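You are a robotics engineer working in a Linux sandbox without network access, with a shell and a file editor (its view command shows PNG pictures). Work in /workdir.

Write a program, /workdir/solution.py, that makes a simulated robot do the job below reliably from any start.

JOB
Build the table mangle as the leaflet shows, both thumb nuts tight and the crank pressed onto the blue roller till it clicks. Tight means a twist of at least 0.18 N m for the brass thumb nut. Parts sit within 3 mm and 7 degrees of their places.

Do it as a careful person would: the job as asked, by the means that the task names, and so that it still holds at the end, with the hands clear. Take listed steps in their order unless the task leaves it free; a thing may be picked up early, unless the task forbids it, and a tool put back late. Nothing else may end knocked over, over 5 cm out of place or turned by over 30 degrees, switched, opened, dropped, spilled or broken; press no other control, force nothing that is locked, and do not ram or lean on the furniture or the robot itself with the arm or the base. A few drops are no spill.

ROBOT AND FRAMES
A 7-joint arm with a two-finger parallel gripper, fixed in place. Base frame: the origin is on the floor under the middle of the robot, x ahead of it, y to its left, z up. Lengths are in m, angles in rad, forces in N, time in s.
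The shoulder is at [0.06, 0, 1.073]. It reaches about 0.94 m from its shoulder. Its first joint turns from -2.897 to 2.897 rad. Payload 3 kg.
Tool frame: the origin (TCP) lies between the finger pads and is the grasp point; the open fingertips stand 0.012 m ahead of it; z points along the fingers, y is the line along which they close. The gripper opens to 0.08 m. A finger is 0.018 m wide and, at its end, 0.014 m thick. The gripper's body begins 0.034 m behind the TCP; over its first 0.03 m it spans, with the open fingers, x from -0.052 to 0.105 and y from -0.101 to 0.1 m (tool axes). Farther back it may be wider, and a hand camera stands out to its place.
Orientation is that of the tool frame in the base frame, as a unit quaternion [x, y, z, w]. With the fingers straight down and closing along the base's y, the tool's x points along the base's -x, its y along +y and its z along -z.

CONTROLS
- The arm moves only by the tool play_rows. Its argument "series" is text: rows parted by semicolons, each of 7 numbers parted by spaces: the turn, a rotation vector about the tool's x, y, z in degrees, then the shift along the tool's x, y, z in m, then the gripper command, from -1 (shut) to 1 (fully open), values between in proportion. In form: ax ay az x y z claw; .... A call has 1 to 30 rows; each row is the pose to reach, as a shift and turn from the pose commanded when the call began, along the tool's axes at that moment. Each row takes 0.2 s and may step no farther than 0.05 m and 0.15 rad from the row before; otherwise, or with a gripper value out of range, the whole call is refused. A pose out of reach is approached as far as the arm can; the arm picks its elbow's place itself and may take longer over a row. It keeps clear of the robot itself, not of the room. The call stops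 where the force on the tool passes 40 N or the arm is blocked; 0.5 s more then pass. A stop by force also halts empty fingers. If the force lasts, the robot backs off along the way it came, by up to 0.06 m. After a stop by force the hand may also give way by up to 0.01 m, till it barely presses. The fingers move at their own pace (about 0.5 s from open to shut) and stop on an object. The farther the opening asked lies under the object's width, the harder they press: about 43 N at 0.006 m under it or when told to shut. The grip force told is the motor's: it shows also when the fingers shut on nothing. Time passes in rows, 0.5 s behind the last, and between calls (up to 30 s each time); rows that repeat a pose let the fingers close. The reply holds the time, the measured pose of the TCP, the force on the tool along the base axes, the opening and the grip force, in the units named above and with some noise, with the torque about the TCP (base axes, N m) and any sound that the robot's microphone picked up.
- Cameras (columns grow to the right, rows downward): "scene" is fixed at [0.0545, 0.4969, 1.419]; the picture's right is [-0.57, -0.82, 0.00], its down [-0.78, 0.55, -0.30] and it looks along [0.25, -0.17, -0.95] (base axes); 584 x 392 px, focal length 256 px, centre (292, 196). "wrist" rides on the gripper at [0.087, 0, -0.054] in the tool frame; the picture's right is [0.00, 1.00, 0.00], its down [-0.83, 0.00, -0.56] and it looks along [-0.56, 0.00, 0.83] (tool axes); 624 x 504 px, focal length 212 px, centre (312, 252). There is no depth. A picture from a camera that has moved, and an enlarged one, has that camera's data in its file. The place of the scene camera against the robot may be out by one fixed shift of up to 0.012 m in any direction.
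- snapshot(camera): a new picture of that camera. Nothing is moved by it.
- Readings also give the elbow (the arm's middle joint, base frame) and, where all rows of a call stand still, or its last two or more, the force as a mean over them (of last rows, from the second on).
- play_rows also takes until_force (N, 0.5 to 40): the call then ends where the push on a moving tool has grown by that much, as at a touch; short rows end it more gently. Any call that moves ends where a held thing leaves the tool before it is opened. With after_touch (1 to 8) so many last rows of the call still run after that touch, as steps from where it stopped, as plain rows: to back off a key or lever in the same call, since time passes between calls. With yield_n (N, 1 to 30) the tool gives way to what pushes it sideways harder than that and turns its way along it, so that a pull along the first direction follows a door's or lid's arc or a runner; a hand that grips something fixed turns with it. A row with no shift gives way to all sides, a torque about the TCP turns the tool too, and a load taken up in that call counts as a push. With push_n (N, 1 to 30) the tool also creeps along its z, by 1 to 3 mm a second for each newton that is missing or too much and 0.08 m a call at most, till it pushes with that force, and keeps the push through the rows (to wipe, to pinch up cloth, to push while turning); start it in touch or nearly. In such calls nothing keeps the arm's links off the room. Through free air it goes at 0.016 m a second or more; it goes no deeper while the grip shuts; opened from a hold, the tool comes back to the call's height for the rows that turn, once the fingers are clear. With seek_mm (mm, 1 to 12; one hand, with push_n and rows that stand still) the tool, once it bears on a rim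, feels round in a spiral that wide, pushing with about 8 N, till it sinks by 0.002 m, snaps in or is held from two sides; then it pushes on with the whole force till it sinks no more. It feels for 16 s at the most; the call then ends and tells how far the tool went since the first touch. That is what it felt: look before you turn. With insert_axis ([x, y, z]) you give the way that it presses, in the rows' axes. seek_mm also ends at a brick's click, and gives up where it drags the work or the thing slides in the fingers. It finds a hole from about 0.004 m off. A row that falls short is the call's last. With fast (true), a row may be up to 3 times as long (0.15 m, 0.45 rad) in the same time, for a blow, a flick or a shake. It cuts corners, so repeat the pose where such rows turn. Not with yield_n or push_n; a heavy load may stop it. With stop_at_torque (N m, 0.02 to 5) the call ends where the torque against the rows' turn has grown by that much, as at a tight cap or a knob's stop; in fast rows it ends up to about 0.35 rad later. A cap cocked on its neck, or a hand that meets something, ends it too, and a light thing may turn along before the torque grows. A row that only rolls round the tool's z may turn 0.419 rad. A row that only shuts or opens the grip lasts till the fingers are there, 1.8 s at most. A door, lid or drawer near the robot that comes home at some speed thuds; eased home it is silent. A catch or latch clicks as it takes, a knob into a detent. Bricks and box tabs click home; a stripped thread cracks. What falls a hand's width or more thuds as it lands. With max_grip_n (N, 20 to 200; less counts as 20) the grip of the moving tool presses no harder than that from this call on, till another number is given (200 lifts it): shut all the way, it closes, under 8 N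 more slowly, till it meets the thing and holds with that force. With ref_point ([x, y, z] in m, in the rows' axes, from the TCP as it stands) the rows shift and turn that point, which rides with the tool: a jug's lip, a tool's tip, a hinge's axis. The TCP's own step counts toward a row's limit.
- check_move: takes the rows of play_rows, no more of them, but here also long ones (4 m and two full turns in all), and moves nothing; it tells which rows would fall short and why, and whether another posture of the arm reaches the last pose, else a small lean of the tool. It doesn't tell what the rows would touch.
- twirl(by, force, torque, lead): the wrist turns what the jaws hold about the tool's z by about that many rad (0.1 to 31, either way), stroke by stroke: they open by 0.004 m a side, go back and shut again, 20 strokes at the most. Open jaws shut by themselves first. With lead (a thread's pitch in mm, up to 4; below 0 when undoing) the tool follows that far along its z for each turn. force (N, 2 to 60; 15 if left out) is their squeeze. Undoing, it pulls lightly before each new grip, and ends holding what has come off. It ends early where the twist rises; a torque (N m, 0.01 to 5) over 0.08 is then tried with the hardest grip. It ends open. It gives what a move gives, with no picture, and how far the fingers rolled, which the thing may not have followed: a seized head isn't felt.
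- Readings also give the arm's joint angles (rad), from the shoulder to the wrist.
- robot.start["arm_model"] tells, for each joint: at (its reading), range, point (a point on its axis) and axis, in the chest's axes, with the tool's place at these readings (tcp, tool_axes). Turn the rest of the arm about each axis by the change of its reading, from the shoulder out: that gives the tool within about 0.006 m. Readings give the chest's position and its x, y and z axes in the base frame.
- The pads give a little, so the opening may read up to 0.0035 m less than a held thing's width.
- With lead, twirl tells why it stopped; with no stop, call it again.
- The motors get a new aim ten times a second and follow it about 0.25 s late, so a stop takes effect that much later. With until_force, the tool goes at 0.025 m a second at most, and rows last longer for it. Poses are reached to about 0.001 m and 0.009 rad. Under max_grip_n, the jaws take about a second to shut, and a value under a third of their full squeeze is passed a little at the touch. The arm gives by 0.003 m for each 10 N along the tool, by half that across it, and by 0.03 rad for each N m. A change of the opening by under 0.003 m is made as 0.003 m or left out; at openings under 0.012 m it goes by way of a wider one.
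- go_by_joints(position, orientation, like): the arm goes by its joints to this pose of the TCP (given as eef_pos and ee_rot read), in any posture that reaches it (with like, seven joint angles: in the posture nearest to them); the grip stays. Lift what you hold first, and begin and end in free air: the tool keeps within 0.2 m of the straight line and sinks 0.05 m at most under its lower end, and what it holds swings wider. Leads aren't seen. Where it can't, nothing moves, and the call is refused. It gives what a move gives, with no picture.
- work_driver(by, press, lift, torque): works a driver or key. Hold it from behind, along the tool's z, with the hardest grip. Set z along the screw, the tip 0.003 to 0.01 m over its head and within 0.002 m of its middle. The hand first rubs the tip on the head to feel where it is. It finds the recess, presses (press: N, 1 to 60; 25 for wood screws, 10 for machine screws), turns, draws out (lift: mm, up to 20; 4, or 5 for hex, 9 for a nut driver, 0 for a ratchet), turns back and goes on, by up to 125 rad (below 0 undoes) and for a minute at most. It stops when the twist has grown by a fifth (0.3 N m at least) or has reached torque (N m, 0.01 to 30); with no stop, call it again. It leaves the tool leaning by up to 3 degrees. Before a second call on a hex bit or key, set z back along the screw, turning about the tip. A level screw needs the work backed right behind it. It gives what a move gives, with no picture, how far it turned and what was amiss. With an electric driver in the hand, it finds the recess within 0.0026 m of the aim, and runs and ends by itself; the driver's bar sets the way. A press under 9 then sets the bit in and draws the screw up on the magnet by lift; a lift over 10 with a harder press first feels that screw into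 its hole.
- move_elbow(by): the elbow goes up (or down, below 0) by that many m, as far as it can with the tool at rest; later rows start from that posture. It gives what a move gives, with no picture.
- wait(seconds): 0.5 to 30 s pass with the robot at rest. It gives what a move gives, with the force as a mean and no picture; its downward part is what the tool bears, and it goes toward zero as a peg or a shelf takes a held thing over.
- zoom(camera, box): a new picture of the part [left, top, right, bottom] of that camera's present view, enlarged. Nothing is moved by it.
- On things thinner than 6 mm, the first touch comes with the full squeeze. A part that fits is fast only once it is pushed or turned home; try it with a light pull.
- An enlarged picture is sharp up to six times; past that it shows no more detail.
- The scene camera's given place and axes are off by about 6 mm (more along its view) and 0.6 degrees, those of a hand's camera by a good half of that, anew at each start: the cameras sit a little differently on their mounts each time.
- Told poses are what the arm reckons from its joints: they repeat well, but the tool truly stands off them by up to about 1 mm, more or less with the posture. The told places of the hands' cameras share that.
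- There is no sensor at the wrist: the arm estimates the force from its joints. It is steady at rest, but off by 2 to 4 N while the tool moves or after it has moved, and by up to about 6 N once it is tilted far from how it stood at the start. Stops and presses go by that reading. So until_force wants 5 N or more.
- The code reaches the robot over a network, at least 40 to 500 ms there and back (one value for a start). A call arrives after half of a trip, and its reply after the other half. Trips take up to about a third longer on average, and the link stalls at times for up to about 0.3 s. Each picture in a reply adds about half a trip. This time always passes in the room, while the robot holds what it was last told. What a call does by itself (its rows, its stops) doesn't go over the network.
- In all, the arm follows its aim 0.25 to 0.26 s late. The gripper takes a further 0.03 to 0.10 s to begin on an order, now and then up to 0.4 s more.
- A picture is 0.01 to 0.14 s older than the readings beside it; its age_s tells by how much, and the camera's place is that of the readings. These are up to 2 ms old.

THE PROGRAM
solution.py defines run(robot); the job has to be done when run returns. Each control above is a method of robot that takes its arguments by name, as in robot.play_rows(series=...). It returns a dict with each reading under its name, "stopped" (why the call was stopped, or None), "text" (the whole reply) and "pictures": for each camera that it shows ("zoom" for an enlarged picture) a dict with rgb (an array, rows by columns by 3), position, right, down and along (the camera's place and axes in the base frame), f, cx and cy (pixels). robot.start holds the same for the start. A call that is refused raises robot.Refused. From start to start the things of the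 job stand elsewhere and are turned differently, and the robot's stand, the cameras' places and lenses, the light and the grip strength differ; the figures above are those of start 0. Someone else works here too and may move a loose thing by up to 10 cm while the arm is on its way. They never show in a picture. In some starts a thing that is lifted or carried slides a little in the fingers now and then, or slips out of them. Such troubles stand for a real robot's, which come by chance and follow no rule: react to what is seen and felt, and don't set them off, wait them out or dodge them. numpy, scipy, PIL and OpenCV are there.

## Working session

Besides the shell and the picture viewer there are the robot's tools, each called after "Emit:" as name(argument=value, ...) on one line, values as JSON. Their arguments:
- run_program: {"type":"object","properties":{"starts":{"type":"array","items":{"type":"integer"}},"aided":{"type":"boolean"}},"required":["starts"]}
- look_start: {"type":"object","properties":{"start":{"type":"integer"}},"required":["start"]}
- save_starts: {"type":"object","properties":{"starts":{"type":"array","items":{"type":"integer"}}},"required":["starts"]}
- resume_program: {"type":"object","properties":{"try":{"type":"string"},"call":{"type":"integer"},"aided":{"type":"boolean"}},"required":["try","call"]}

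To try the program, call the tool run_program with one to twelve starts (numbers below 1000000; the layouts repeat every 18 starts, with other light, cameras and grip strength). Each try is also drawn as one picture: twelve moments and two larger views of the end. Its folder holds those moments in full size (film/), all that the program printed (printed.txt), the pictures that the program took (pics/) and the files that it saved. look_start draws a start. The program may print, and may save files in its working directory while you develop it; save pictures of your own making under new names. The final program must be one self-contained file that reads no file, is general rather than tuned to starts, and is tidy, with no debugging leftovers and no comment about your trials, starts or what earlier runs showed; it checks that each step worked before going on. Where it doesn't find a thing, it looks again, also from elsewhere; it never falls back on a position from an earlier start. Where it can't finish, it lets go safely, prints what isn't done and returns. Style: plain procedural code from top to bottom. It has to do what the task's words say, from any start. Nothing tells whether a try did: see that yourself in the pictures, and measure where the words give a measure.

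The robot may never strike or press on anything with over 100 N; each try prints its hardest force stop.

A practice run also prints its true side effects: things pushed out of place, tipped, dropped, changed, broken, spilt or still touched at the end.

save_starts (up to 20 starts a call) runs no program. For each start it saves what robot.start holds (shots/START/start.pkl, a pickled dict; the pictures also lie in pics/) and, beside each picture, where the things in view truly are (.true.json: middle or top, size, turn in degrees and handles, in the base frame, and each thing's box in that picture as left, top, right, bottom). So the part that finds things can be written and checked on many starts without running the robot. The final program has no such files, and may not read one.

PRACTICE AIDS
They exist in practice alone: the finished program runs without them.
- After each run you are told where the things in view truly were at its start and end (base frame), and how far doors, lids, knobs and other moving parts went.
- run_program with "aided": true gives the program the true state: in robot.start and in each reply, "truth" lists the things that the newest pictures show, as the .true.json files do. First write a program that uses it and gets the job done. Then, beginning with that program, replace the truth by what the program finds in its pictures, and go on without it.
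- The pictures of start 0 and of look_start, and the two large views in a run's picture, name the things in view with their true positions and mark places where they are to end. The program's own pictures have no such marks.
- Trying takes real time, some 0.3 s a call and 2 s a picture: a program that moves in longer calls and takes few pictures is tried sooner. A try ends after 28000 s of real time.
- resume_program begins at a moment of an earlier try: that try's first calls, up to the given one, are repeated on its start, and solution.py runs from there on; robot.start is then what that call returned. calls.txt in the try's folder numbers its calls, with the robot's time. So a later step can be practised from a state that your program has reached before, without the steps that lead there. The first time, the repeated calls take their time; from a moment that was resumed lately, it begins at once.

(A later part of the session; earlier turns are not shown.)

```bash
cd /workdir; sed -n 297p src/80_build.py; for d in runs/05[138]_start* runs/049_*; do echo -n "${d:5:3}/${d:14:3} "; grep -E "PEG|CENTRE spring" $d/log.txt | sed -E 's/^\[[0-9]+\] //; s/bearing/b/; s/coil/c/; s/ +/ /g' | cut -c1-75 | tr '\n' '|'; echo; done | cut -c1-330
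```

```text
    log('PEG %.2f %.2f' % (share, coil_share), ((inv(bearing) @ coil)[:2, 3] / MM).round(2), 'bearing', g6(inv(frame) @ bearing @ shift(z=14), step.place)[:3], 'coil', (apply(inv(frame) @ coil, [0, 0, .021]) / MM).round(1)); show(view, TOP_COIL, coil); show(view, 'black bearing', bearing, 1)  # dev
051/136 PEG 0.91 0.91 [ 0.59 -1.11] b [ 0.6 -1.4 -0.1] c [-98.8 -4.4 130.8]|PEG 0.91 0.94 [-1.1 -0.8] b [-0.4 -1.2 -0. ] c [ 98.5 -3.8 130.8]|CENTRE spring -1.1 [-0.2 0.1 1.1 0.2 0.3 0. ]|PEG 0.76 0.65 [-1.11 -0.9 ] b [-0.3 -0.3 0. ] c [ 98.6 -1.2 131. ]|CENTRE spring -1.1 [-1.3 -0.1 0.8 0.1 0.3 0.4]|
051/137 PEG 0.90 0.93 [ 0.94 -0.77] b [ 0.5 -0.8 -0.1] c [-98.5 -3.4 130.8]|CENTRE spring 0.9 [ 0.1 0.1 1.1 0.2 -0.2 -0.2]|PEG 0.92 0.94 [0.87 1.04] b [ 0.5 1. -0.1] c [-98.7 3.9 130.8]|CENTRE spring 0.9 [ 0.4 -0.3 0.8 0.2 -0.4 -0.2]|PEG 0.95 0.81 [ 0.03 -1.19] b [-0.6 0.6 -0.1] c [ 99.5 1.2 130.9]|
051/138 PEG 0.95 0.89 [-0.68 0.12] b [ 0.5 -0.8 -0.1] c [-100.2 -2.6 130.9]|PEG 0.93 0.93 [ 0.4 -0.93] b [ 0.1 -1.2 -0. ] c [100.5 -4. 130.8]|
051/139 PEG 0.94 0.90 [-0.64 -1.09] b [ 0.6 0.4 -0. ] c [-100.1 1.2 131. ]|PEG 0.95 0.93 [0.68 0.78] b [-0.5 0.1 0. ] c [100.2 0.9 131. ]|
051/140 PEG 0.89 0.72 [-0.97 -1.07] b [ 0.4 -0.3 -0. ] c [-100.6 -1.4 131. ]|PEG 0.90 0.93 [ 0.17 -0.35] b [-0.5 -0.9 -0.1] c [ 99.7 -3.1 130.9]|
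051/141 PEG 0.91 0.94 [0.41 1.07] b [ 0.5 1.1 -0.1] c [-99.1 4. 130.8]|PEG 0.92 0.93 [-1.12 0.24] b [-0.5 0.9 -0.1] c [ 98.4 2.9 130.9]|CENTRE spring -1.1 [ 0.5 -0.2 0.8 -0. 0. 0.1]|PEG 0.89 0.91 [-0.45 0.31] b [ 0.2 1. -0.1] c [ 99.7 3.2 130.9]|
051/142 PEG 0.92 0.92 [-0.37 -1.06] b [ 0.4 -1. -0.1] c [-100. -3.9 130.8]|PEG 0.93 0.77 [ 0.04 -1.23] b [ 0.1 -0.5 -0. ] c [100.1 -1.7 131. ]|
051/143 PEG 0.93 0.85 [0.1 0.03] b [ 0.4 -1.6 -0. ] c [-99.5 -3.4 130.9]|PEG 0.90 0.94 [-0.14 -1.27] b [-0.6 -0.9 -0.1] c [ 99.3 -3.9 130.8]|
051/144 PEG 0.95 0.94 [ 0.75 -0.85] b [ 0.3 -0.1 -0. ] c [-98.9 -0.9 131. ]|PEG 0.93 0.81 [ 0.06 -1.4 ] b [ 0. -0.1 0. ] c [100.1 -1.5 131. ]|
051/145 PEG 0.95 0.94 [-0.3 -0.97] b [ 0.4 -0.2 -0. ] c [-99.9 -1.2 131. ]|PEG 0.95 0.94 [ 0.18 -1.33] b [-0.5 0.8 -0.1] c [ 99.6 1.3 131. ]|
051/146 PEG 0.91 0.94 [-0.38 -0.92] b [ 0. 0.1 -0. ] c [-100.4 -0.8 131. ]|PEG 0.93 0.94 [-0.1 0.98] b [-0.6 0.4 -0. ] c [ 99.3 1.4 131. ]|
051/147 PEG 0.92 0.85 [0.2 0.1] b [ 0.4 -1.1 -0. ] c [-99.4 -2.8 130.9]|PEG 0.90 0.94 [-0.77 -0.75] b [-0.6 -1. -0.1] c [ 98.7 -3.5 130.8]|CENTRE spring -0.8 [ 0.2 0.5 1.5 0.5 -0.1 0. ]|PEG 0.91 0.94 [-0.83 -0.7 ] b [-0.4 -0.9 -0.1] c [ 98.8 -3.4 130.8]|
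053/148 PEG 0.90 0.73 [ 1.03 -0.8 ] b [ 0.6 -0.4 -0. ] c [-98.3 -1.2 131. ]|CENTRE spring 1.0 [-0.1 0.3 1.3 0.2 -0.2 -0.1]|PEG 0.93 0.75 [-0.95 -1.07] b [ 0.5 0.5 -0. ] c [-100.5 -0.6 131. ]|PEG 0.93 0.73 [0.9 0.98] b [-0.5 -0.4 -0. ] c [100.4 0.6 131. ]|
053/149 PEG 0.89 0.94 [ 0.53 -1.1 ] b [ 0.5 -1.1 -0.1] c [-99. -4. 130.8]|PEG 0.92 0.80 [ 0.96 -1.09] b [-0.5 -0.4 -0. ] c [100.4 -1.5 131. ]|
053/150 PEG 0.94 0.78 [-0.09 -0.83] b [ 0.6 0.8 -0. ] c [-99.4 1.8 131. ]|PEG 0.93 0.74 [ 0.36 -1.26] b [-0.4 -0.1 0. ] c [100. -1.4 131. ]|
053/151 PEG 0.92 0.66 [ 0. -0.87] b [ 0.4 -0.3 -0. ] c [-99.6 -1.1 131. ]|
053/152 PEG 0.95 0.91 [-0.22 -1.37] b [ 0.6 0.9 -0.1] c [-99.6 1.3 131. ]|PEG 0.90 0.93 [-0.85 -0.72] b [-0.5 -1. -0.1] c [ 98.7 -3.5 130.8]|CENTRE spring -0.8 [-0.2 -0.3 0.9 0. 0.1 0. ]|PEG 0.91 0.93 [-0.58 -0.79] b [-0.5 -1.1 -0.1] c [ 98.9 -3.7 130.8]|
053/153 PEG 0.92 0.76 [-1.02 -0.91] b [ 0.4 -0.7 0. ] c [-100.7 -1.6 131. ]|PEG 0.94 0.81 [-0.03 -1.39] b [ 0.2 -0.1 -0. ] c [100.2 -1.5 131. ]|
053/154 PEG 0.91 0.94 [ 0.64 -0.84] b [ 0.6 -0.9 -0.1] c [-98.8 -3.6 130.8]|PEG 0.88 0.93 [-0.92 -1.04] b [-0.4 -0.9 -0.1] c [ 98.7 -3.7 130.8]|CENTRE spring -0.9 [-0.1 0.3 0.1 0.1 -0. -0.2]|PEG 0.93 0.94 [-0.58 -1.11] b [-0.4 -1. -0.1] c [ 99. -4. 130.8]|
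053/155 PEG 0.95 0.94 [-0.02 -1.31] b [ 0.6 -0.3 -0. ] c [-99.4 -1.7 131. ]|PEG 0.91 0.91 [ 0.13 -0.95] b [-0.6 -0.9 -0.1] c [ 99.5 -3.7 130.8]|
053/156 PEG 0.96 0.76 [-1.02 -1.07] b [ 0.2 0.3 -0.1] c [-100.8 1.1 131. ]|PEG 0.95 0.90 [ 0.26 -0.12] b [-0.4 0. 0. ] c [ 99.8 -0.1 131. ]|
053/157 PEG 0.92 0.92 [ 0.57 -1.17] b [ 0.5 -0.9 -0. ] c [-99. -3.9 130.8]|PEG 0.93 0.91 [-0.26 0.32] b [-0.1 -0.7 -0.1] c [ 99.6 -2.2 130.9]|
053/158 PEG 0.94 0.90 [ 0.18 -1.13] b [ 0.5 -0.3 -0. ] c [-99.3 -1.4 131. ]|PEG 0.89 0.93 [-0.72 -1.04] b [-0.5 -0.7 -0.1] c [ 98.8 -3.6 130.8]|
053/159 PEG 0.84 0.87 [-0.06 -1.31] b [ 0.5 -0.3 -0. ] c [-99.5 -1.6 131. ]|PEG 0.89 0.94 [-0.88 -0.83] b [-0.4 -1. -0.1] c [ 98.7 -3.7 130.8]|CENTRE spring -0.9 [ 0.8 0.2 1.1 0.1 -0.1 -0. ]|PEG 0.90 0.94 [-0.82 -1.06] b [-0.5 -0.9 -0.1] c [ 98.7 -3.8 130.8]|CENTRE spring -0.8 [-0.4 -0.2 0.8 -0.1 0.4 -0.1]|
058/160 
058/161 
058/164 
058/165 
049/10 PEG 0.93 0.93 [ 0.58 -0.98] b [ 0.7 -0.9 -0.1] c [-98.8 -3.7 130.8]|CENTRE spring 0.6 [ 0.2 -0.4 1.3 0.1 -0. 0. ]|PEG 0.91 0.68 [1.15 1.12] b [ 0.6 -0.6 -0. ] c [-98.3 0.5 131. ]|CENTRE spring 1.2 [ 0.8 0. 0.8 0. -0.3 -0.1]|PEG 0.90 0.92 [-0.42 -1.09] b [-0.6 -0.9 -0.1] c [ 99. -3.8 130.8]|
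049/100 PEG 0.89 0.71 [-1.08 -1.01] b [ 0.5 0.5 -0. ] c [-100.6 -0.5 131. ]|PEG 0.91 0.81 [-1.18 -1.01] b [-0.6 -0. -0. ] c [ 98.3 -1. 131. ]|CENTRE spring -1.2 [-0.2 -0.1 1. -0.1 0. 0.1]|PEG 0.90 0.94 [-0.75 -0.95] b [-0.4 -1. -0.1] c [ 98.8 -3.8 130.8]|
049/101 PEG 0.84 0.62 [1.19 1.05] b [ 0.6 -0.3 -0. ] c [-98.3 0.8 131. ]|CENTRE spring 1.2 [-0.4 0.2 1.3 0. 0.1 0.1]|PEG 0.90 0.93 [ 0.71 -0.95] b [ 0.5 -0.7 -0.1] c [-98.8 -3.4 130.8]|CENTRE spring 0.7 [ 0.1 0.2 1. 0.1 -0. 0.1]|PEG 0.92 0.66 [-1.17 -0.78] b [-0.5 -0.3 -0. ] c [ 98.3 -1.1 131. ]|CENTRE spring -1.2 [-0. 0.4 1. 0.
049/103 PEG 0.95 0.74 [ 1.01 -0.85] b [ 0.4 0.6 -0. ] c [-98.6 1.6 131. ]|CENTRE spring 1.0 [-0.6 0.1 0.6 -0. 0.3 0.2]|PEG 0.92 0.94 [ 0.46 -1.04] b [ 0.6 -0.9 -0.1] c [-99. -3.7 130.8]|PEG 0.89 0.92 [-0.86 -1.07] b [-0.4 -1. -0. ] c [ 98.8 -3.9 130.8]|CENTRE spring -0.9 [ 0.2 0. 0.8 0.2 -0.1 -0.1]|PEG 0.89 0.93 [-0.11 -0.82] b 
049/103 PEG 0.92 0.92 [-0.52 -0.04] b [ 0.1 -0.8 -0.1] c [-100.4 -2.7 130.9]|PEG 0.93 0.91 [0.24 0.9 ] b [-0.4 -0.7 -0. ] c [ 99.8 -1.7 131. ]|
049/104 PEG 0.91 0.71 [-1.03 -1.08] b [ 0.5 -0.4 -0. ] c [-100.5 -1.4 131. ]|PEG 0.91 0.94 [-0.64 -1.01] b [-0.5 -1. -0.1] c [ 98.8 -3.8 130.8]|
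049/104 
049/106 PEG 0.92 0.87 [ 0.62 -1.07] b [ 0.4 -1. -0. ] c [-99. -3.9 130.8]|PEG 0.92 0.73 [-0.89 -1.26] b [-0.5 -0.8 -0. ] c [ 98.6 -2.1 131. ]|CENTRE spring -0.9 [-0. -0. 1.5 -0.1 -0.2 0.1]|PEG 0.90 0.79 [-1.16 -1.24] b [-0.4 -0.6 -0. ] c [ 98.4 -1.8 131. ]|CENTRE spring -1.2 [-0.4 0.2 0.9 0. 0.1 0.1]|
049/107 PEG 0.96 0.94 [-0.12 -0.68] b [ 0.6 -0. -0. ] c [-99.5 -0.7 131. ]|PEG 0.91 0.94 [-0.54 0.99] b [-0.5 1. -0.1] c [ 99. 3.8 130.8]|
049/107 PEG 0.94 0.94 [-0.2 0.71] b [ 0.2 -0.7 -0.1] c [-100. -1.8 131. ]|PEG 0.93 0.93 [-0.7 -1.11] b [-0.3 -1.1 -0. ] c [ 99. -4. 130.8]|
049/133 PEG 0.91 0.88 [ 0.26 -0.2 ] b [ 0.5 -1.1 -0. ] c [-99.2 -3.1 130.9]|PEG 0.89 0.94 [-0.54 -1.16] b [-0.4 -1. -0.1] c [ 99. -4. 130.8]|
049/5 PEG 0.89 0.78 [-1.08 -1.07] b [ 0.5 -0.7 0. ] c [-100.6 -1.8 131. ]|PEG 0.91 0.92 [-0.74 -0.95] b [-0.5 -1.1 -0. ] c [ 98.8 -3.8 130.8]|CENTRE spring -0.7 [ 0.1 -0.1 0.9 0.2 0. -0.1]|PEG 0.92 0.90 [-0.56 -0.7 ] b [-0.4 -1.1 -0.1] c [ 99. -3.6 130.8]|
```

```bash
cd /workdir; sed -n 250,283p src/80_build.py; sed -n 346,453p src/80_build.py; cat src/30_move.py
```

```text
def offset_of(T, step):
    point = middle_of(step.name) * (step.name != "crank")
    axes = [0] if step.name == "crank" or step.name.endswith("roller") else [2] if len(step.seats) > 2 else [0, 2]
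    askew = max(np.degrees(np.arccos(min(1, abs(T[:3, k] @ step.place[:3, k])))) for k in axes)
    return (apply(T, point) - apply(step.place, point)) / MM, askew


def grip_in_frame(part, tools, width, opening):
    """Shuts the jaws on a part that is built in, in the roomiest of the tool's poses; gives that pose."""
    tools = [tool for tool in tools if in_reach(tool, tool @ shift(z=-HOVER))]
    tool = max(tools, key=lambda tool: least_room(PALM, tool, standing()), default=None)
    if tool is None or least_room(PALM, tool, standing()) < 0:
        raise Trouble("the hand cannot get at the %s" % part.name)
    state.opening = opening
    travel(tool @ shift(z=-1.5 * HOVER), [tool])
    close_on(tool, -tool[:3, 2], width)
    return tool


def slide_roller(part, mm):
    """Slides a roller along its axis, holding it by its body, or by the crank's hub once that is on."""
    by_hub = any(other.name == "crank" for other in state.built)
    z, width = on_board(part.T[:3, 3])[2], 22 if by_hub else 38
    places = [(-31, 0, 0), (31, 180, 0), (-39, 0, -8), (39, 180, -8)]
    if by_hub:
        places = [(127.5 - mm, yaw, tilt) for yaw, tilt in ((180, 22), (180, 28), (0, -28), (0, -34))]
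    tools = [state.frame @ shift(x, 0, z + 3 * by_hub) @ pointing_down(yaw, tilt) for x, yaw, tilt in places]
    grip_in_frame(part, tools, width, width + 12)
    ease_to(pose(state.frame[:3, 0] * mm * MM) @ state.tool)
    set_opening(width + 12)
    draw_back()


        survey()
        if missing().count(step.name) > lacking:
            return state.built.append(part)
    raise Trouble("the %s does not sit as it should" % step.name)


def sits_well(found, mm):
    return found is not None and np.linalg.norm(found[0]) < mm and found[1] < 7


def after_slip(step):
    """A part that slipped out right over its place may have fallen into it, and is looked for there first."""
    part, state.slipped = state.slipped, None
    place = state.frame @ step.place
    if part.name == step.name and np.linalg.norm((part.T - place)[:2, 3]) < 12 * MM:
        if step.fasten is lower_in:
            state.built.append(Part(step.name, place))
        elif step.fasten is screw_on:
            state.loose.append(Part(step.name, raised(place, step.early)))


def carry_out(number):
    """One step of the leaflet, tried again where something goes wrong."""
    step, state.frame_seen = STEPS[number], False
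    checkpoint(); log('=====', number, step.name)  # dev
    for _ in range(8):
        try:
            draw_back()
            if state.slipped:
                after_slip(step)
            if len(state.built) == number:
                mishaps = state.held.mishaps if state.held else 0
                if state.held and (mishaps > (step.name != "feed shelf") or state.held.name != step.name):
                    with suppress(Trouble):
                        look_in_hand()
                    put_down()
                if mishaps:
                    follow_frame()
                if not state.held:
                    if step.name == "black bearing":
                        centre_roller(BLUE_ROLLER)
                    fetch(step)
                step.fasten(step)
            return confirm(number)
        except (Trouble, state.robot.Refused) as trouble:
            print("Trying again: %s." % trouble)
            if state.held:
                state.held.mishaps += 1
            log('TROUBLE', trouble); checkpoint()  # dev
    raise Trouble("the %s could not be fitted" % step.name)


def inspect():
    """A last look at all that is built, but for the springs, which are shut in under the top bar."""
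    for _ in range(3):
        with suppress(Trouble):
            draw_back()
            centre_roller(BLUE_ROLLER)
            break
    draw_back()
    for part, step in zip(state.built, STEPS):
        if step.name != "spring" and not sits_well(measure(part, step), 3):
            state.faults.append("the %s may not sit in its place" % step.name)


def clear_hand():
    """Sets down what is still held, if need be right where the hand is, and takes the hand well away."""
    for attempt in range(4):
        try:
            draw_back()
            if state.held and attempt < 3:
                put_down()
            elif state.held:
                set_down_at(at_height(state.aim, state.board[2, 3]))
            state.opening = FULL_OPENING
            return travel(state.board @ shift(0, -170, 280) @ pointing_down(-90))
        except (Trouble, state.robot.Refused) as trouble:
            print("Trying again: %s." % trouble)
    state.faults.append("the hand could not be taken away")


def begin(robot):
    arm = {key: np.array(value) for key, value in robot.start["arm_model"].items()}
    arm["chest"] = np.array(robot.start["chest position"])
    vars(state).update(robot=robot, arm=arm, shoulder=arm["chest"] + arm["point"][0], mount=np.eye(4),
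                       focal=robot.start["pictures"]["wrist"]["f"], opening=FULL_OPENING, heard="", way_back=None,
                       built=[], loose=[], leaflet=[], held=None, faults=[], surveys=0, unfound=None, slipped=None,
                       failed=[])
    note(robot.start)
    state.aim = state.tool


def run(robot):
    robot = Spy(robot)  # dev
    begin(robot)
    try:
        find_frame()
        for number in range(len(state.built), len(STEPS)):
            carry_out(number)
        inspect()
    except Exception as trouble:
        state.faults.append(str(trouble) if isinstance(trouble, Trouble) else repr(trouble))
    if state.leaflet:
        clear_hand()
    if len(state.built) < len(STEPS):
        state.faults.append("still to be fitted: " + ", ".join(step.name for step in STEPS[len(state.built):]))
    print("Not done: %s." % "; ".join(state.faults) if state.faults else "The mangle is built.")
    report()  # dev

# ---------------------------------------------------------------- moving

FULL_OPENING = 80


def note(reply):
    """Keeps the readings of a reply."""
    state.reply = reply
    state.tool = pose(reply["eef_pos"], Rotation.from_quat(reply["ee_rot"]).as_matrix())
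    state.joints = np.array(reply["joint angles"])
    state.width = reply["grip_width"] / MM
    state.force = np.array(reply["ft_force"])
    state.heard += reply["text"].partition("heard:")[2].partition("\n")[0]
    return reply


def line(A, B, step, degrees=7.5):
    """Poses from A (left out) to B, at most step millimetres and so many degrees apart."""
    mm, angle = distance(A, B)
    count = int(np.ceil(max(mm / step, angle / degrees) - 1e-3))
    return [nudge(A, gap(B, A) * k / count) for k in range(1, count + 1)]


def series(path):
    claw = np.clip(2 * state.opening / FULL_OPENING - 1, -1, 1)
    rows = [inv(state.aim) @ T for T in path]
    return ";".join(" ".join("%.5f" % v for v in (*np.degrees(rotvec(T)), *T[:3, 3], claw)) for T in rows)


def check_hold(reply):
    if state.held and (state.width < min(3, state.held.width / 4) or "left the tool" in reply["text"]):
        state.slipped, state.held = Part(state.held.name, state.tool @ state.held.T), None
        raise Trouble("the %s has slipped out of the fingers" % state.slipped.name)


def play(path, **options):
    """Runs the tool through the poses and tells whether it got to the end."""
    for first in range(0, len(path), 22):
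        part = path[first:first + 22]
        reply = note(state.robot.play_rows(series=series(part), **options))
        short = "out of reach" in reply["text"]
        state.aim = state.tool if reply["stopped"] or short or "push_n" in options else part[-1]
        check_hold(reply)
        if reply["stopped"] or short:
            return False
    return True


def move(*goals, step=45):
    """Goes through free air in straight lines."""
    path = []
    for goal in goals:
        path += line(path[-1] if path else state.aim, goal, step)
    follow(path)


def follow(path):
    if not play(path + path[-1:]):
        raise Trouble("a move was cut short: %s" % (state.reply["stopped"] or "out of reach"))
    mm, degrees = distance(state.tool, state.aim)
    if mm > 2 or degrees > 0.8:
        state.aim = state.tool


def ease_to(goal):
    """Brings the tool's reading right to a place close by, making up for the arm's friction."""
    for _ in range(4):
        miss = (goal - state.tool)[:3, 3]
        if np.linalg.norm(miss) > 0.25 * MM:
            move(pose(miss) @ state.aim)


def set_opening(mm, **options):
    state.opening = mm
    play([state.aim], **options)


def at_height(T, z):
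    return pose([T[0, 3], T[1, 3], z], T[:3, :3])


def crossings(start, goal):
    """The two straight ways between two poses, turning about the vertical one way and the other; the shorter first."""
    spin = (heading(goal[:, 1]) - heading(start[:, 1]) + 180) % 360 - 180
    for spin in spin, spin - np.copysign(360, spin):
        unspun = goal @ pose(R=goal[:3, :3].T) @ turn(Z, -spin) @ pose(R=goal[:3, :3])
        mm, degrees = distance(start, unspun)
        count = int(np.ceil(max(mm / 45, np.hypot(spin, degrees) / 7.8, 1)))
        steps = [(nudge(start, gap(unspun, start) * t), t * spin) for t in np.arange(1, count + 1) / count]
        yield [nudge(T, np.r_[0, 0, 0, 0, 0, np.radians(angle)]) for T, angle in steps]


def wrenched():
    """Whether the hand is turned out of its pose, as by a long part that has caught with its end."""
    return distance(state.tool, state.aim)[1] > 1.15


def creep(goal, way, force, stride):
    """Goes slowly along a way to a pose till the push grows by so much, making up for the arm's own errors
    after each stride. Gives the millimetres that were left."""
    total = (goal - state.aim)[:3, 3] @ way / MM
    stops = [total, *np.linspace(total - min(5, total), 0, 1 + int(np.ceil((total - 5) / stride)))]
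    if stride > total:
        stops = [total, 0]
    bias = np.zeros(3)
    for first, last in zip(stops, stops[1:]):
        start, end = (pose(-way * back * MM) @ goal for back in (first, last))
        if not play(line(pose(bias) @ start, pose(bias) @ end, 4), until_force=force):
            state.aim = pose(bias + way * ((state.tool - start)[:3, 3] @ way)) @ start
            break
        if wrenched():
            break
        miss = (end - state.tool)[:3, 3]
        bias = np.clip(bias + 0.6 * (miss - way * (miss @ way)), -2 * MM, 2 * MM)
    left = (goal - state.tool)[:3, 3] @ way / MM
    log('feel %.1f left %.1f F' % (total, left), state.force.round(1), state.reply['stopped'] and state.reply['stopped'][:40], g6(inv(state.frame) @ state.tool, inv(state.frame) @ goal))  # dev
    return left


def feel(goal, way, force, stride=12):
    """Creeps to a pose. The force reading wavers, so a stop on the way counts only where it comes again."""
    left = np.inf
    for _ in range(3):
        before, left = left, creep(goal, way, force, stride)
        if left < 2 or before - left < 1.5 or wrenched():
            break
    return left
```

```bash
cd /workdir; cat src/55_room.py; cat dev/build.sh dev/final.sh; cat dev/devlib.py
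```

```text
# ---------------------------------------------------------------- room for the hand, and ways through it

AMPLE = 30


def clearance(shape, T, other, place):
    """Millimetres between two shapes (a little less near corners), up to AMPLE; below zero they overlap."""
    least = AMPLE
    to_other = inv(place) @ T
    for moved, fixed, between in (shape, other, to_other), (other, shape, inv(to_other)):
        low, high = fixed["span"] + [[-AMPLE * MM], [AMPLE * MM]]
        corners = apply(between, moved["box"])
        if (corners.min(0) > high).any() or (corners.max(0) < low).any():
            return AMPLE
        points = apply(between, moved["skin"])
        points = points[((points > low) & (points < high)).all(1)]
        if len(points):
            least = min(least, -depth_in(fixed, points).max() / MM)
    return least


def ground():
    """The board, the table, the walls at its ends and what stands behind the board."""
    return [(shape, state.board) for shape in (BOARD, TABLE, BASKETS, *WALLS)] + state.leaflet


def placed(parts):
    return [(SHAPES[part.name], part.T) for part in parts]


def standing(but=None):
    """The parts, the frame and the board's holders, as (shape, pose)."""
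    return placed(part for part in state.built + state.loose if part is not but) + [
        (FRAME, state.frame), (HOLDERS, state.board)]


def least_room(shape, T, things):
    return min([AMPLE] + [clearance(shape, T, *thing) for thing in things])


def hand_room(tool, opening, but=None):
    """The hand's least clearance from all but one part. The fingers may come close to the ground,
    and their own clearance counts double, as their place is well known."""
    return min(least_room(PALM, tool, ground() + standing(but)),
               2 * least_room(hand_shapes(round(opening))[1], tool, standing(but)))


def room_above(tool):
    """The palm's least clearance on its way down to a pose from high above."""
    return min(least_room(PALM, raised(tool, mm), ground() + standing()) for mm in range(25, 150, 25))


def free_room(tool):
    """The least clearance of the hand and of what it holds."""
    things = ground() + standing()
    moving = [(PALM, tool), (hand_shapes(round(max(state.width, state.opening)))[1], tool)]
    if state.held:
        moving.append((SHAPES[state.held.name], tool @ state.held.T))
    return min(least_room(shape, T, things) for shape, T in moving)


def in_reach(*tools):
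    return reach_margins(tools)[1].min() > 0.08


def arm_follows(path):
    return follows(path, state.joints, min(0.04, joint_margin(state.joints) - 0.02))


def raise_elbow():
    """The elbow drifts aside as the arm goes to and fro; this brings it up again."""
    upright, margin = elbow_up(state.tool)
    sunk = np.diff(arm_chain([state.joints, upright[0]])[2][:, 3, 2])[0]
    if sunk > 0.012 and margin[0] > 0.1 and abs(state.joints[4]) < 1.5:
        note(state.robot.move_elbow(by=float(sunk)))
        log('elbow %.3f' % sunk, state.joints, g6(state.tool, state.aim))  # dev


def glide(goal):
    """Goes straight to a pose, well above everything."""
    for path in crossings(state.aim, goal):
        if arm_follows(path):
            return follow(path)
    raise Trouble("the arm cannot get to a pose")


def keeps_clear(start, path, room):
    return all(free_room(T) >= room for A, B in zip([start] + path, path) for T in line(A, B, 20, 8))


def way_to(goal, then=()):
    """The lowest way to a pose that keeps clear of everything: up, across and down, or straight where it is near.
    It has to leave the arm in a posture in which it can then go on through some further poses."""
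    onward = [T for A, B in zip([goal, *then], then) for T in line(A, B, 15)]
    at_start, at_goal, aloft = (min(18, min(map(free_room, poses)) - 1.5)
                                for poses in ([state.aim], [goal], [raised(state.aim, 300), raised(goal, 300)]))
    mm, degrees = distance(state.aim, goal)
    straight = line(state.aim, goal, 15)
    if mm < 90 and degrees < 20 and arm_follows(straight + onward):
        if keeps_clear(state.aim, straight, min(at_start, at_goal)):
            return straight
    lowest = max(state.aim[2, 3], goal[2, 3])
    for z in lowest, *np.arange(lowest + 0.02, max(lowest + 0.07, state.board[2, 3] + 0.36), 0.02):
        start, end = at_height(state.aim, z), at_height(goal, z)
        up, down = line(state.aim, start, 30), line(end, goal, 25)
        for across in crossings(start, end):
            if arm_follows(up + across + down + onward):
                if not keeps_clear(start, across, aloft):
                    break
                free = keeps_clear(state.aim, up, min(at_start, 1.5)) and keeps_clear(end, down, min(at_goal, 4))
                return up + across + down if free else None
    return None


def easy_poses(near):
    """Upright poses of the tool, in the direction of a pose from the shoulder, at which the arm has much play."""
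    out = pose(state.shoulder) @ turn(Z, heading(near[:3, 3] - state.shoulder))
    return [at_height(out @ shift(mm), state.board[2, 3] + height * MM) @ pointing_down(yaw)
            for height, mm in ((130, 450), (220, 500), (290, 440)) for yaw in (180, 90, -90)]


def stepping_stones(goal):
    """The easy poses from which the arm gets to a pose."""
    stones = easy_poses(goal)
    for easy, joints in zip(stones, elbow_up(stones)[0]):
        end = at_height(goal, max(easy[2, 3], goal[2, 3]))
        room = min(18, least_room(PALM, end, ground()) - 1.5)
        if any(follows(across + line(end, goal, 25), joints, 0.1)
               and all(least_room(PALM, T, ground()) > room for T in across) for across in crossings(easy, end)):
            yield easy


def approachable(tool):
    """Whether the hand can come down to a pose; where it leans far, the arm may have no way into that posture."""
    return room_above(tool) > 6 and (tilt_of(-tool[:3, 2]) < 20 or next(stepping_stones(tool), None) is not None)


def swing_over(goal):
    """Goes by the joints to a pose over the goal, in the posture that suits it best; tells whether there was room."""
    least = min(25, free_room(state.aim) - 1.5)
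    for height, roll in product((290, 230, 170, 110), (0, -2, 2)):
        over = at_height(goal, max(goal[2, 3], state.board[2, 3] + height * MM))
        (joints,), (margin,) = elbow_up(goal, roll)
        joints, on_the_way = track(line(goal, over, 25), joints)
        swing = arm_chain(np.linspace(state.joints, joints, 30))[0]
        if min(margin, on_the_way) > 0.06 and all(free_room(T) > least for T in swing[1:]):
            reply = note(state.robot.go_by_joints(position=over[:3, 3].tolist(), like=joints.tolist(),
                                                  orientation=Rotation.from_matrix(over[:3, :3]).as_quat().tolist()))
            log('SWING', joints, state.joints, g6(state.tool, over))  # dev
            state.aim = state.tool
            check_hold(reply)
            return True
    return False


def way_out():
    """A short way out of a corner: to where the joints have more play and the hand more room and height."""
    upright = Rotation.align_vectors([-Z], [state.aim[:3, 2]])[0].as_rotvec()
    room, best, most = min(8, free_room(state.aim) - 1.5), [], -np.inf
    for x, y, z, share, yaw in product((-35, 0, 35), (-35, 0, 35), (0, 15, 40), (0, 0.4), (-0.45, 0, 0.45)):
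        path = line(state.aim, nudge(state.aim, np.r_[x * MM, y * MM, z * MM, share * upright + yaw * Z]), 15)
        joints, least = track(path, state.joints)
        if path and least > min(0.03, joint_margin(state.joints) - 0.02):
            gain = 100 * min(joint_margin(joints), 0.4) + min(free_room(path[-1]), 25) + z / 5
            if gain > most and keeps_clear(state.aim, path, room):
                best, most = path, gain
    log('WAY OUT', len(best), most)  # dev
    return best


def travel(goal, then=()):
    """Goes to a pose; where the arm cannot get there at once, by way of an easier one or by its joints."""
    tried = []
    for attempt in range(8):
        if free_room(state.aim) > 6:
            raise_elbow()
        if (way := way_to(goal, then)) is not None:
            return follow(way)
        tried.append(state.aim)
        log('DETOUR', state.joints, on_board(state.aim[:3, 3]), on_board(goal[:3, 3]), free_room(goal)); checkpoint()  # dev
        if attempt % 2 == 0 or not swing_over(goal):
            stones = chain(stepping_stones(goal), easy_poses(state.aim))
            ways = (way_to(easy) for easy in stones
                    if free_room(easy) > 18 and all(max(distance(easy, T)) > 5 for T in tried))
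            follow(next((way for way in ways if way), None) or way_out())
    raise Trouble("no clear way was found")


def carry_to(goal, then):
    """Carries the held part low over the board till it is in front of its place, and lifts it only there."""
    front = pose(state.frame[:3, 1] * (-130 * MM - apply(inv(state.frame), goal[:3, 3])[1])) @ goal
    low = at_height(front, state.aim[2, 3] + 10 * MM)
    if goal[2, 3] > low[2, 3] + 60 * MM and distance(low, state.aim)[0] > 80 and free_room(low) > 20:
        follow(way_to(low, [front, goal, *then]) or [])
    travel(goal, then)


def draw_back():
    """Leaves a tight place by the way that the hand came in."""
    if state.way_back is not None:
        (way, start), state.way_back = state.way_back, None
        move(pose(way * max(0, (start - state.aim)[:3, 3] @ way)) @ state.aim, step=10)


def back_out(mm):
    """Draws the open hand back along its fingers."""
    state.way_back = -state.aim[:3, 2], state.aim @ shift(z=-mm)
    draw_back()
#!/bin/sh
cd /workdir; cat src/[0-8]*.py dev/devlib.py "$@" > solution.py; python -c "import solution"; python -m pyflakes solution.py 2>/dev/null | grep -v "imported but"
#!/bin/sh
cd /workdir; cat src/[0-8]*.py | grep -v '# dev$' | awk '/^# -------/{print ""} {print}' | cat -s | python -c "
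import sys,re
s=sys.stdin.read()
s=re.sub(r'\n\n(?=(def |class |@|# -----))', '\n\n\n', s)
s=re.sub(r'(?m)^((?: {4}.*|class .*)\n)\n(?=[A-Za-z_])(?!def |class )', lambda m: m[1]+'\n\n', s)
open('${1:-solution.py}','w').write(s)"

# ---- dev helpers
import json, os, time
np.set_printoptions(precision=2, suppress=True, linewidth=190)
TRUTH = []; CP = None
NAME = {'mangle gutter':'gutter','drive roller':'blue roller','coil spring':'spring','mangle top bar':'top bar','brass thumb nut':'thumb nut','black roller crank':'crank'}
def g6(A, B): d = gap(A, B); return np.r_[d[:3] / MM, np.degrees(d[3:])].round(1)
def log(*a):
    with open('log.txt', 'a') as f: print('[%d]' % getattr(state, 'calls', 0), *a, file=f)
def show(view, shape, T, back=0):
    im = view.rgb[:, :, ::-1].copy()
    if shape is not None:
        for p in edge_points(SHAPES[shape] if isinstance(shape, str) else shape, T, view, view.screens)[1]:
            cv2.circle(im, tuple(int(round(x * 8)) for x in p - .5), 7, (0, 255, 0), -1, cv2.LINE_AA, 3)
    cv2.imwrite('s%03d.jpg' % (state.calls - back), im)
def keep_view(v, name, **extra):
    cv2.imwrite(name + '.png', v.rgb[:, :, ::-1])
    json.dump(dict(position=v.told[:3,3].tolist(), right=v.told[:3,0].tolist(), down=v.told[:3,1].tolist(), along=v.told[:3,2].tolist(), f=v.f, cx=v.centre[0], cy=v.centre[1], width=state.width, **extra), open(name + '.json', 'w'))
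def keep_views(views, name):
    for i, v in enumerate(views): keep_view(v, '%s%03d_%d' % (name, state.calls, i))
    checkpoint(quiet=True)
def checkpoint(quiet=False):
    import pickle
    d = {k: getattr(state, k) for k in ('mount','frame','aim','opening','focal','arm','shoulder','grey','calls','way_back','faults','surveys','unfound','joints','failed','leaflet','board') if hasattr(state, k)}
    d.update(built=[(p.name, p.T) for p in state.built], loose=[(p.name, p.T) for p in state.loose], held=state.held, truth=TRUTH, slipped=state.slipped and (state.slipped.name, state.slipped.T))
    pickle.dump(d, open('cp%03d.pkl' % state.calls, 'wb'))
    if not quiet: log('CHECKPOINT cpu %.0f' % time.process_time())
def nearest_truth(p, name=None):
    ts = [t for t in TRUTH if t['call'] >= state.calls - 2 and t['n'] in SHAPES and name in (None, t['n'])]
    return min(ts, key=lambda t: np.linalg.norm(t['centre'] - p)) if ts else None
def seen_log(best, score, spot, views):
    p = centre_of(best) if best else spot; t = nearest_truth(p)
    log('match', best and best.name, '%.2f' % score, on_board(p).round(), best and 'lean %.0f' % lean_of(best.name, best.T), t and 'truth %s T%d %s' % (t['n'], t['tilt'], ((p - t['centre']) / MM).round(1)))
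    show(views[1], best and best.name, best and best.T)
    if not best or score < .7 or (t and t['n'] != best.name): keep_views(views, 'close')
def built_log(part, step, rel, share, views, T, frame):
    t = nearest_truth(centre_of(part), part.name); o = offset_of(rel, step); F = [u for u in TRUTH if 'frame' in u['n']]
    tr = ''
    if t and F:
        R = state.frame[:3, :3]; tr = 'truth %s T%d' % ((((np.array(t['centre']) - F[0]['centre']) @ R) / MM + [0, -9, 79] - apply(step.place, middle_of(part.name)) / MM).round(1), t['tilt'])
    log('SITS %s %.2f' % (part.name, share), o[0].round(1), '%.1f' % o[1], tr, 'frame', g6(inv(state.frame) @ frame @ step.place, step.place)[:3]); show(views[1], part.name, T)
    if share < .6: keep_views(views, 'sits')
class Spy:
    def __init__(s, r):
        s.r = r; s.start = r.start; s.Refused = r.Refused; state.calls = 0; s.eat(r.start)
        if CP: globals().update(begin=resume, find_frame=lambda: None)
    def eat(s, rep):
        for t in rep.get('truth') or []:
            n = NAME.get(t['name'], t['name'])
            TRUTH[:] = [u for u in TRUTH if not (u['n'] == n and (n not in SMALL or np.linalg.norm(np.subtract(u['centre'], t['centre'])) < .01))] + [dict(t, n=n, call=state.calls)]
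        return rep
    def __getattr__(s, n):
        def f(**k):
            state.calls += 1; rep = s.eat(getattr(s.r, n)(**k))
            with open('replies.txt', 'a') as g: print(state.calls, n, {a: b for a, b in k.items() if a != 'series'}, rep['text'].replace('\n', ' | ') if n != 'zoom' else '', file=g)
            if n != 'zoom':
                tail = rep['text'].split('chest axes')[-1].partition('\n')[2].replace('\n', ' | ')
                tail = ' | '.join(t for t in tail.split(' | ') if not t.startswith('stops so far'))
                if tail and n != 'twirl' and not ('until_force' in k and tail.startswith('stopped in row') and 'grown' in tail and 'heard' not in tail): log('   TEXT', tail[:200])
            return rep
        return f
def resume(robot):
    import pickle, base64
    d = pickle.loads(base64.b64decode(CP))
    vars(state).update(robot=robot, heard='', unfound=None, slipped=None, failed=[]); note(robot.start)
    TRUTH[:] = d.pop('truth', TRUTH); d.pop('joints', None)
    for k, v in d.items(): setattr(state, k, [Part(*p) for p in v] if k in ('built', 'loose') else v and Part(*v) if k == 'slipped' else v)
def report():
    log('END', state.faults, 'cpu %.0f' % time.process_time(), 't', state.reply['t'])
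```

```bash
cd /workdir; nproc; cp -r src src_s20; cat dev/off.py; grep -n -A12 "^HOLDERS" src/*.py | cut -c1-170; sed -n 1,75p src/50_find.py
```

```text
2
import sys,json,glob,os,time,pickle
for f in sorted(glob.glob('/workdir/src/[0-8]*.py')): exec(compile(open(f).read(),f,'exec'))
np.set_printoptions(precision=2,suppress=True,linewidth=190)
_s=pickle.load(open('/workdir/shots/0/start.pkl','rb'))
state.arm={k:np.array(v) for k,v in _s['arm_model'].items()}; state.arm['chest']=np.array(_s['chest position']); state.shoulder=state.arm['chest']+state.arm['point'][0]
state.mount=np.eye(4); state.focal=212; state.leaflet=[]
def load(n,width=None):
    d=json.load(open(n+'.json')); d['rgb']=cv2.imread(n+'.png')[:,:,::-1].copy()
    state.width=width if width is not None else d.get('width',80); v=as_view(d); v.meta=d; v.name='/'.join(n.split('/')[-2:]); return v
def true_frame(d):
    f=[t for t in json.load(open(d+'/truth.json')) if 'frame' in t['name']][0]
    return pose([*f['centre'][:2],.729])@turn(Z,f['yaw'])@shift(0,9,0)
def use(d):
    state.mount,state.frame=np.load(f'/workdir/dev/cal/{os.path.basename(d)}.npy')
def overlay(v,items,screens=()):
    im=v.rgb[:,:,::-1].copy()
    for shape,T in items:
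        Q,px,n=edge_points(shape,T,v,[*v.screens,*screens])
        for p in px: cv2.circle(im,tuple(int(round(x*8)) for x in p-.5),7,(0,255,0),-1,cv2.LINE_AA,3)
    cv2.putText(im,getattr(v,'name',''),(4,16),0,.55,(0,255,255),1); return im
def sheet(ims,cols,sc=1,out='/workdir/dev/t.png'):
    ims=[cv2.resize(i,None,fx=sc,fy=sc,interpolation=cv2.INTER_AREA) for i in ims]
    h=max(i.shape[0] for i in ims); w=max(i.shape[1] for i in ims)
    ims=[np.pad(i,((0,h-i.shape[0]),(0,w-i.shape[1]),(0,0))) for i in ims]
    while len(ims)%cols: ims.append(ims[0]*0)
    cv2.imwrite(out,np.vstack([np.hstack(ims[i:i+cols]) for i in range(0,len(ims),cols)]))
def g6(A,B): d=gap(A,B); return np.r_[d[:3]/MM,np.degrees(d[3:])]
NAME={'mangle gutter':'gutter','drive roller':'blue roller','coil spring':'spring','mangle top bar':'top bar','brass thumb nut':'thumb nut','black roller crank':'crank'}
def truths(d):
    out=[]
    for t in json.load(open(d+'/truth.json')):
        n=NAME.get(t['name'],t['name'])
        if n in SHAPES: out.append((n,np.array(t['centre']),t))
    return out
def mosaic(d,i):
    a,b=load(f'{d}/survey{i}0'),load(f'{d}/survey{i}1'); f=a.f*.75
    def span(v): return (np.array([[0,0],[624,504]])-v.centre)/v.f
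    lo=np.minimum(span(a)[0],span(b)[0]); hi=np.maximum(span(a)[1],span(b)[1]); lo[0]=max(span(a)[0,0],span(b)[0,0]); hi[0]=min(span(a)[1,0],span(b)[1,0])
    size=((hi-lo)*f).astype(int); g=np.stack(np.meshgrid(np.arange(size[0]),np.arange(size[1])),-1)+.5; flat=g/f+lo
    im=sample(a.rgb,flat*a.f+a.centre); pb=flat*b.f+b.centre; m=inside(b,pb,0)&~inside(a,flat*a.f+a.centre,0); im[m]=sample(b.rgb,pb)[m]
    state.width=80; v=as_view(dict(a.meta,rgb=im,f=f,cx=-lo[0]*f,cy=-lo[1]*f)); v.name=f'{d[-2:]}/{i}'; return v
def log(*a): print(*a)
def restore(f):
    d=pickle.load(open(f,'rb')); d.pop('truth',None)
    for k,v in d.items(): setattr(state,k,[Part(*p) for p in v] if k in('built','loose') else v)
    state.width=state.held.width if state.held else state.opening; state.tool=state.aim
def paths(f):
    for l in open(f):
        q0,aim,ser,q1=json.loads(l); aim=np.array(aim)
        rows=[np.array(r.split(),float) for r in ser.split(';')]
        yield np.array(q0),[aim@pose(r[3:6],Rotation.from_rotvec(np.radians(r[:3])).as_matrix()) for r in rows],np.array(q1)
def seen_log(*a): pass
def show(*a): pass
def keep_views(*a): pass
def built_log(*a): pass
def checkpoint(*a): pass
def zoom_file(run, call):
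    zs=[int(l.split()[0]) for l in open(f'{run}/replies.txt') if l.split()[1]=='zoom']
    return sorted(glob.glob(f'{run}/pics/*zoom*.png'),key=lambda f:int(os.path.basename(f).split('_')[0]))[zs.index(call)][:-4]
src/15_parts.py:83:HOLDERS = make_shape(holder_solids(), 3)
src/15_parts.py-84-BOARD_SPAN = np.array([(-410, 470), (-282.5, 57.5)])
src/15_parts.py-85-BOARD_HEIGHT = 9
src/15_parts.py-86-BOARD = make_shape([box(*BOARD_SPAN, (-BOARD_HEIGHT, 0))], 8)
src/15_parts.py-87-TABLE = make_shape([box((-900, 900), (-330, 600), (-60, -BOARD_HEIGHT))], 20)
src/15_parts.py-88-WALLS = [make_shape([box(xs, (-1200, 600), (-60, 900))], 300) for xs in ((-660, -560), (580, 680))]
src/15_parts.py-89-BASKETS = make_shape([box((350, 620), (125, 400), (-9, 90)), box((-580, -340), (165, 460), (-9, 50))], 20)
src/15_parts.py-90-LEAFLET = make_shape([prism(0, (-210, 210), [(0, 0), (140, 265), (143, 263), (4, 0)])], 8)
src/15_parts.py-91-LEAFLET_STAND = make_shape([prism(0, (-214, 214), [(-4, 0), (138, 269), (194, 269), (194, 0)])], 20)
src/15_parts.py-92-PALM = make_shape([
src/15_parts.py-93-    np.vstack([box((-19.5, 19.5), (-96, 96), (-34,)), box((-21, 21), (-103, 103), (-42, -110)),
src/15_parts.py-94-               box((-32, 32), (-15, 15), (-95, -110))]),
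src/15_parts.py-95-    box((-52, -31), (-17, 17), (-85, -48)),

# ---------------------------------------------------------------- finding the loose parts

SMALL = "brass bearing", "black bearing", "thumb nut", "spring"
LARGE = "feed shelf", "gutter", "top bar", "plain roller", "blue roller"
ODD_LEAD = 0.06
YAWS = {"thumb nut": (0, 15), "brass bearing": range(0, 180, 12), "black bearing": range(0, 180, 12),
        "crank": range(0, 360, 8), "blue roller": range(0, 360, 4)}
SHELF_ON_SIDE = 74.4
TOPPLED = {"feed shelf": (SHELF_ON_SIDE, -SHELF_ON_SIDE, 180), "top bar": (141, -141, 180), "gutter": (180,)}


def on_board(points):
    """Points in millimetres on the work board, counted from where the frame stood at first."""
    return apply(inv(state.board), points) / MM


def middle_of(name):
    return SHAPES[name]["span"].mean(0)


def within(points, T, span):
    flat = apply(inv(T), points)[..., :2] / MM
    return ((flat > span[:, 0]) & (flat < span[:, 1])).all(-1)


def ground_at(points, doubt=0):
    """The height of the table, the board or the frame's base under the points, or within doubt millimetres of them."""
    on_base = within(points, state.frame, BASE_SPAN + [-doubt, doubt])
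    on_wood = within(points, state.board, BOARD_SPAN + [-2 * doubt, 2 * doubt])
    return state.board[2, 3] + (BASE_HEIGHT * on_base - BOARD_HEIGHT * ~on_wood) * MM


def resting(name, T, spot):
    """The part, turned like T, let down with its middle over a spot."""
    T = pose(spot - T[:3, :3] @ middle_of(name), T[:3, :3])
    corners = apply(T, SHAPES[name]["corners"])
    return pose([0, 0, (ground_at(corners) - corners[:, 2]).max()]) @ T


def usual_turns(name):
    """The turns in which a part lies flat; on a second search also those in which it lies when it has toppled."""
    if name == "spring":
        return [np.eye(4)] + [turn(Z, yaw) @ turn(Y, 90) for yaw in range(0, 180, 10)]
    rolls = (0, 180) if name in ("crank", "thumb nut") else (0, *TOPPLED.get(name, ())) if state.surveys > 1 else (0,)
    return [turn(Z, yaw) @ turn(X, roll) for roll in rolls for yaw in YAWS.get(name, range(0, 180, 4))]


def all_turns(name):
    """Turns that cover every way in which a part can lie; a long one does not stand on end."""
    if name.endswith("roller"):
        return [T @ turn(Y, pitch) for T in usual_turns(name) for pitch in (-16, -8, 0, 8, 16)]
    if name in LARGE:
        return [turn(Z, yaw) @ turn(Y, pitch) @ turn(X, roll) for yaw in range(0, 360, 6)
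                for pitch in (-18, -8, 0, 8, 18) for roll in range(0, 31 if name == "gutter" else 181, 15)]
    ups = [turn(Y, np.degrees(np.arccos(1 - 2 * k / 170))) @ turn(Z, 137.508 * k) for k in np.arange(170) + 0.5]
    if name in ("thumb nut", "spring"):
        return [inv(up) for up in ups if name != "spring" or up[2, 2] > -0.1]
    return [turn(Z, yaw) @ up for up in ups if up[2, 1] >= 0 or name == "crank" for yaw in range(0, 360, 15)]


def board_colour(view):
    pixels = project(view, apply(state.board, box(range(-390, 460, 15), range(-265, -60, 15), (0,)) * MM))
    return np.median(sample(view.soft, pixels[inside(view, pixels)][None])[0], axis=0)


def tinted(name, pixels):
    """Which pixels have the part's colour, going by the board's grey. A bright light washes yellow out to white."""
    r, g, b = np.moveaxis(pixels / state.grey, -1, 0)
    warm, light = (r - b) / (r + b + 0.3), (r + g + b) / 3
    red = (r > 1.5 * g) & (np.abs(g - b) < 0.35 * (r - g))
    washed_out = (pixels[..., 0] > 243) & (pixels[..., 1] > 230)
    grey, yellow = np.abs(warm) < 0.13, ((warm > 0.13) | (warm > 0.03) & (light > 1.6) | washed_out) & ~red
    black = grey & (light < 0.9)
    return {"gutter": grey, "spring": grey & (light > 0.3), "top bar": red, "blue roller": warm < -0.13,
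```

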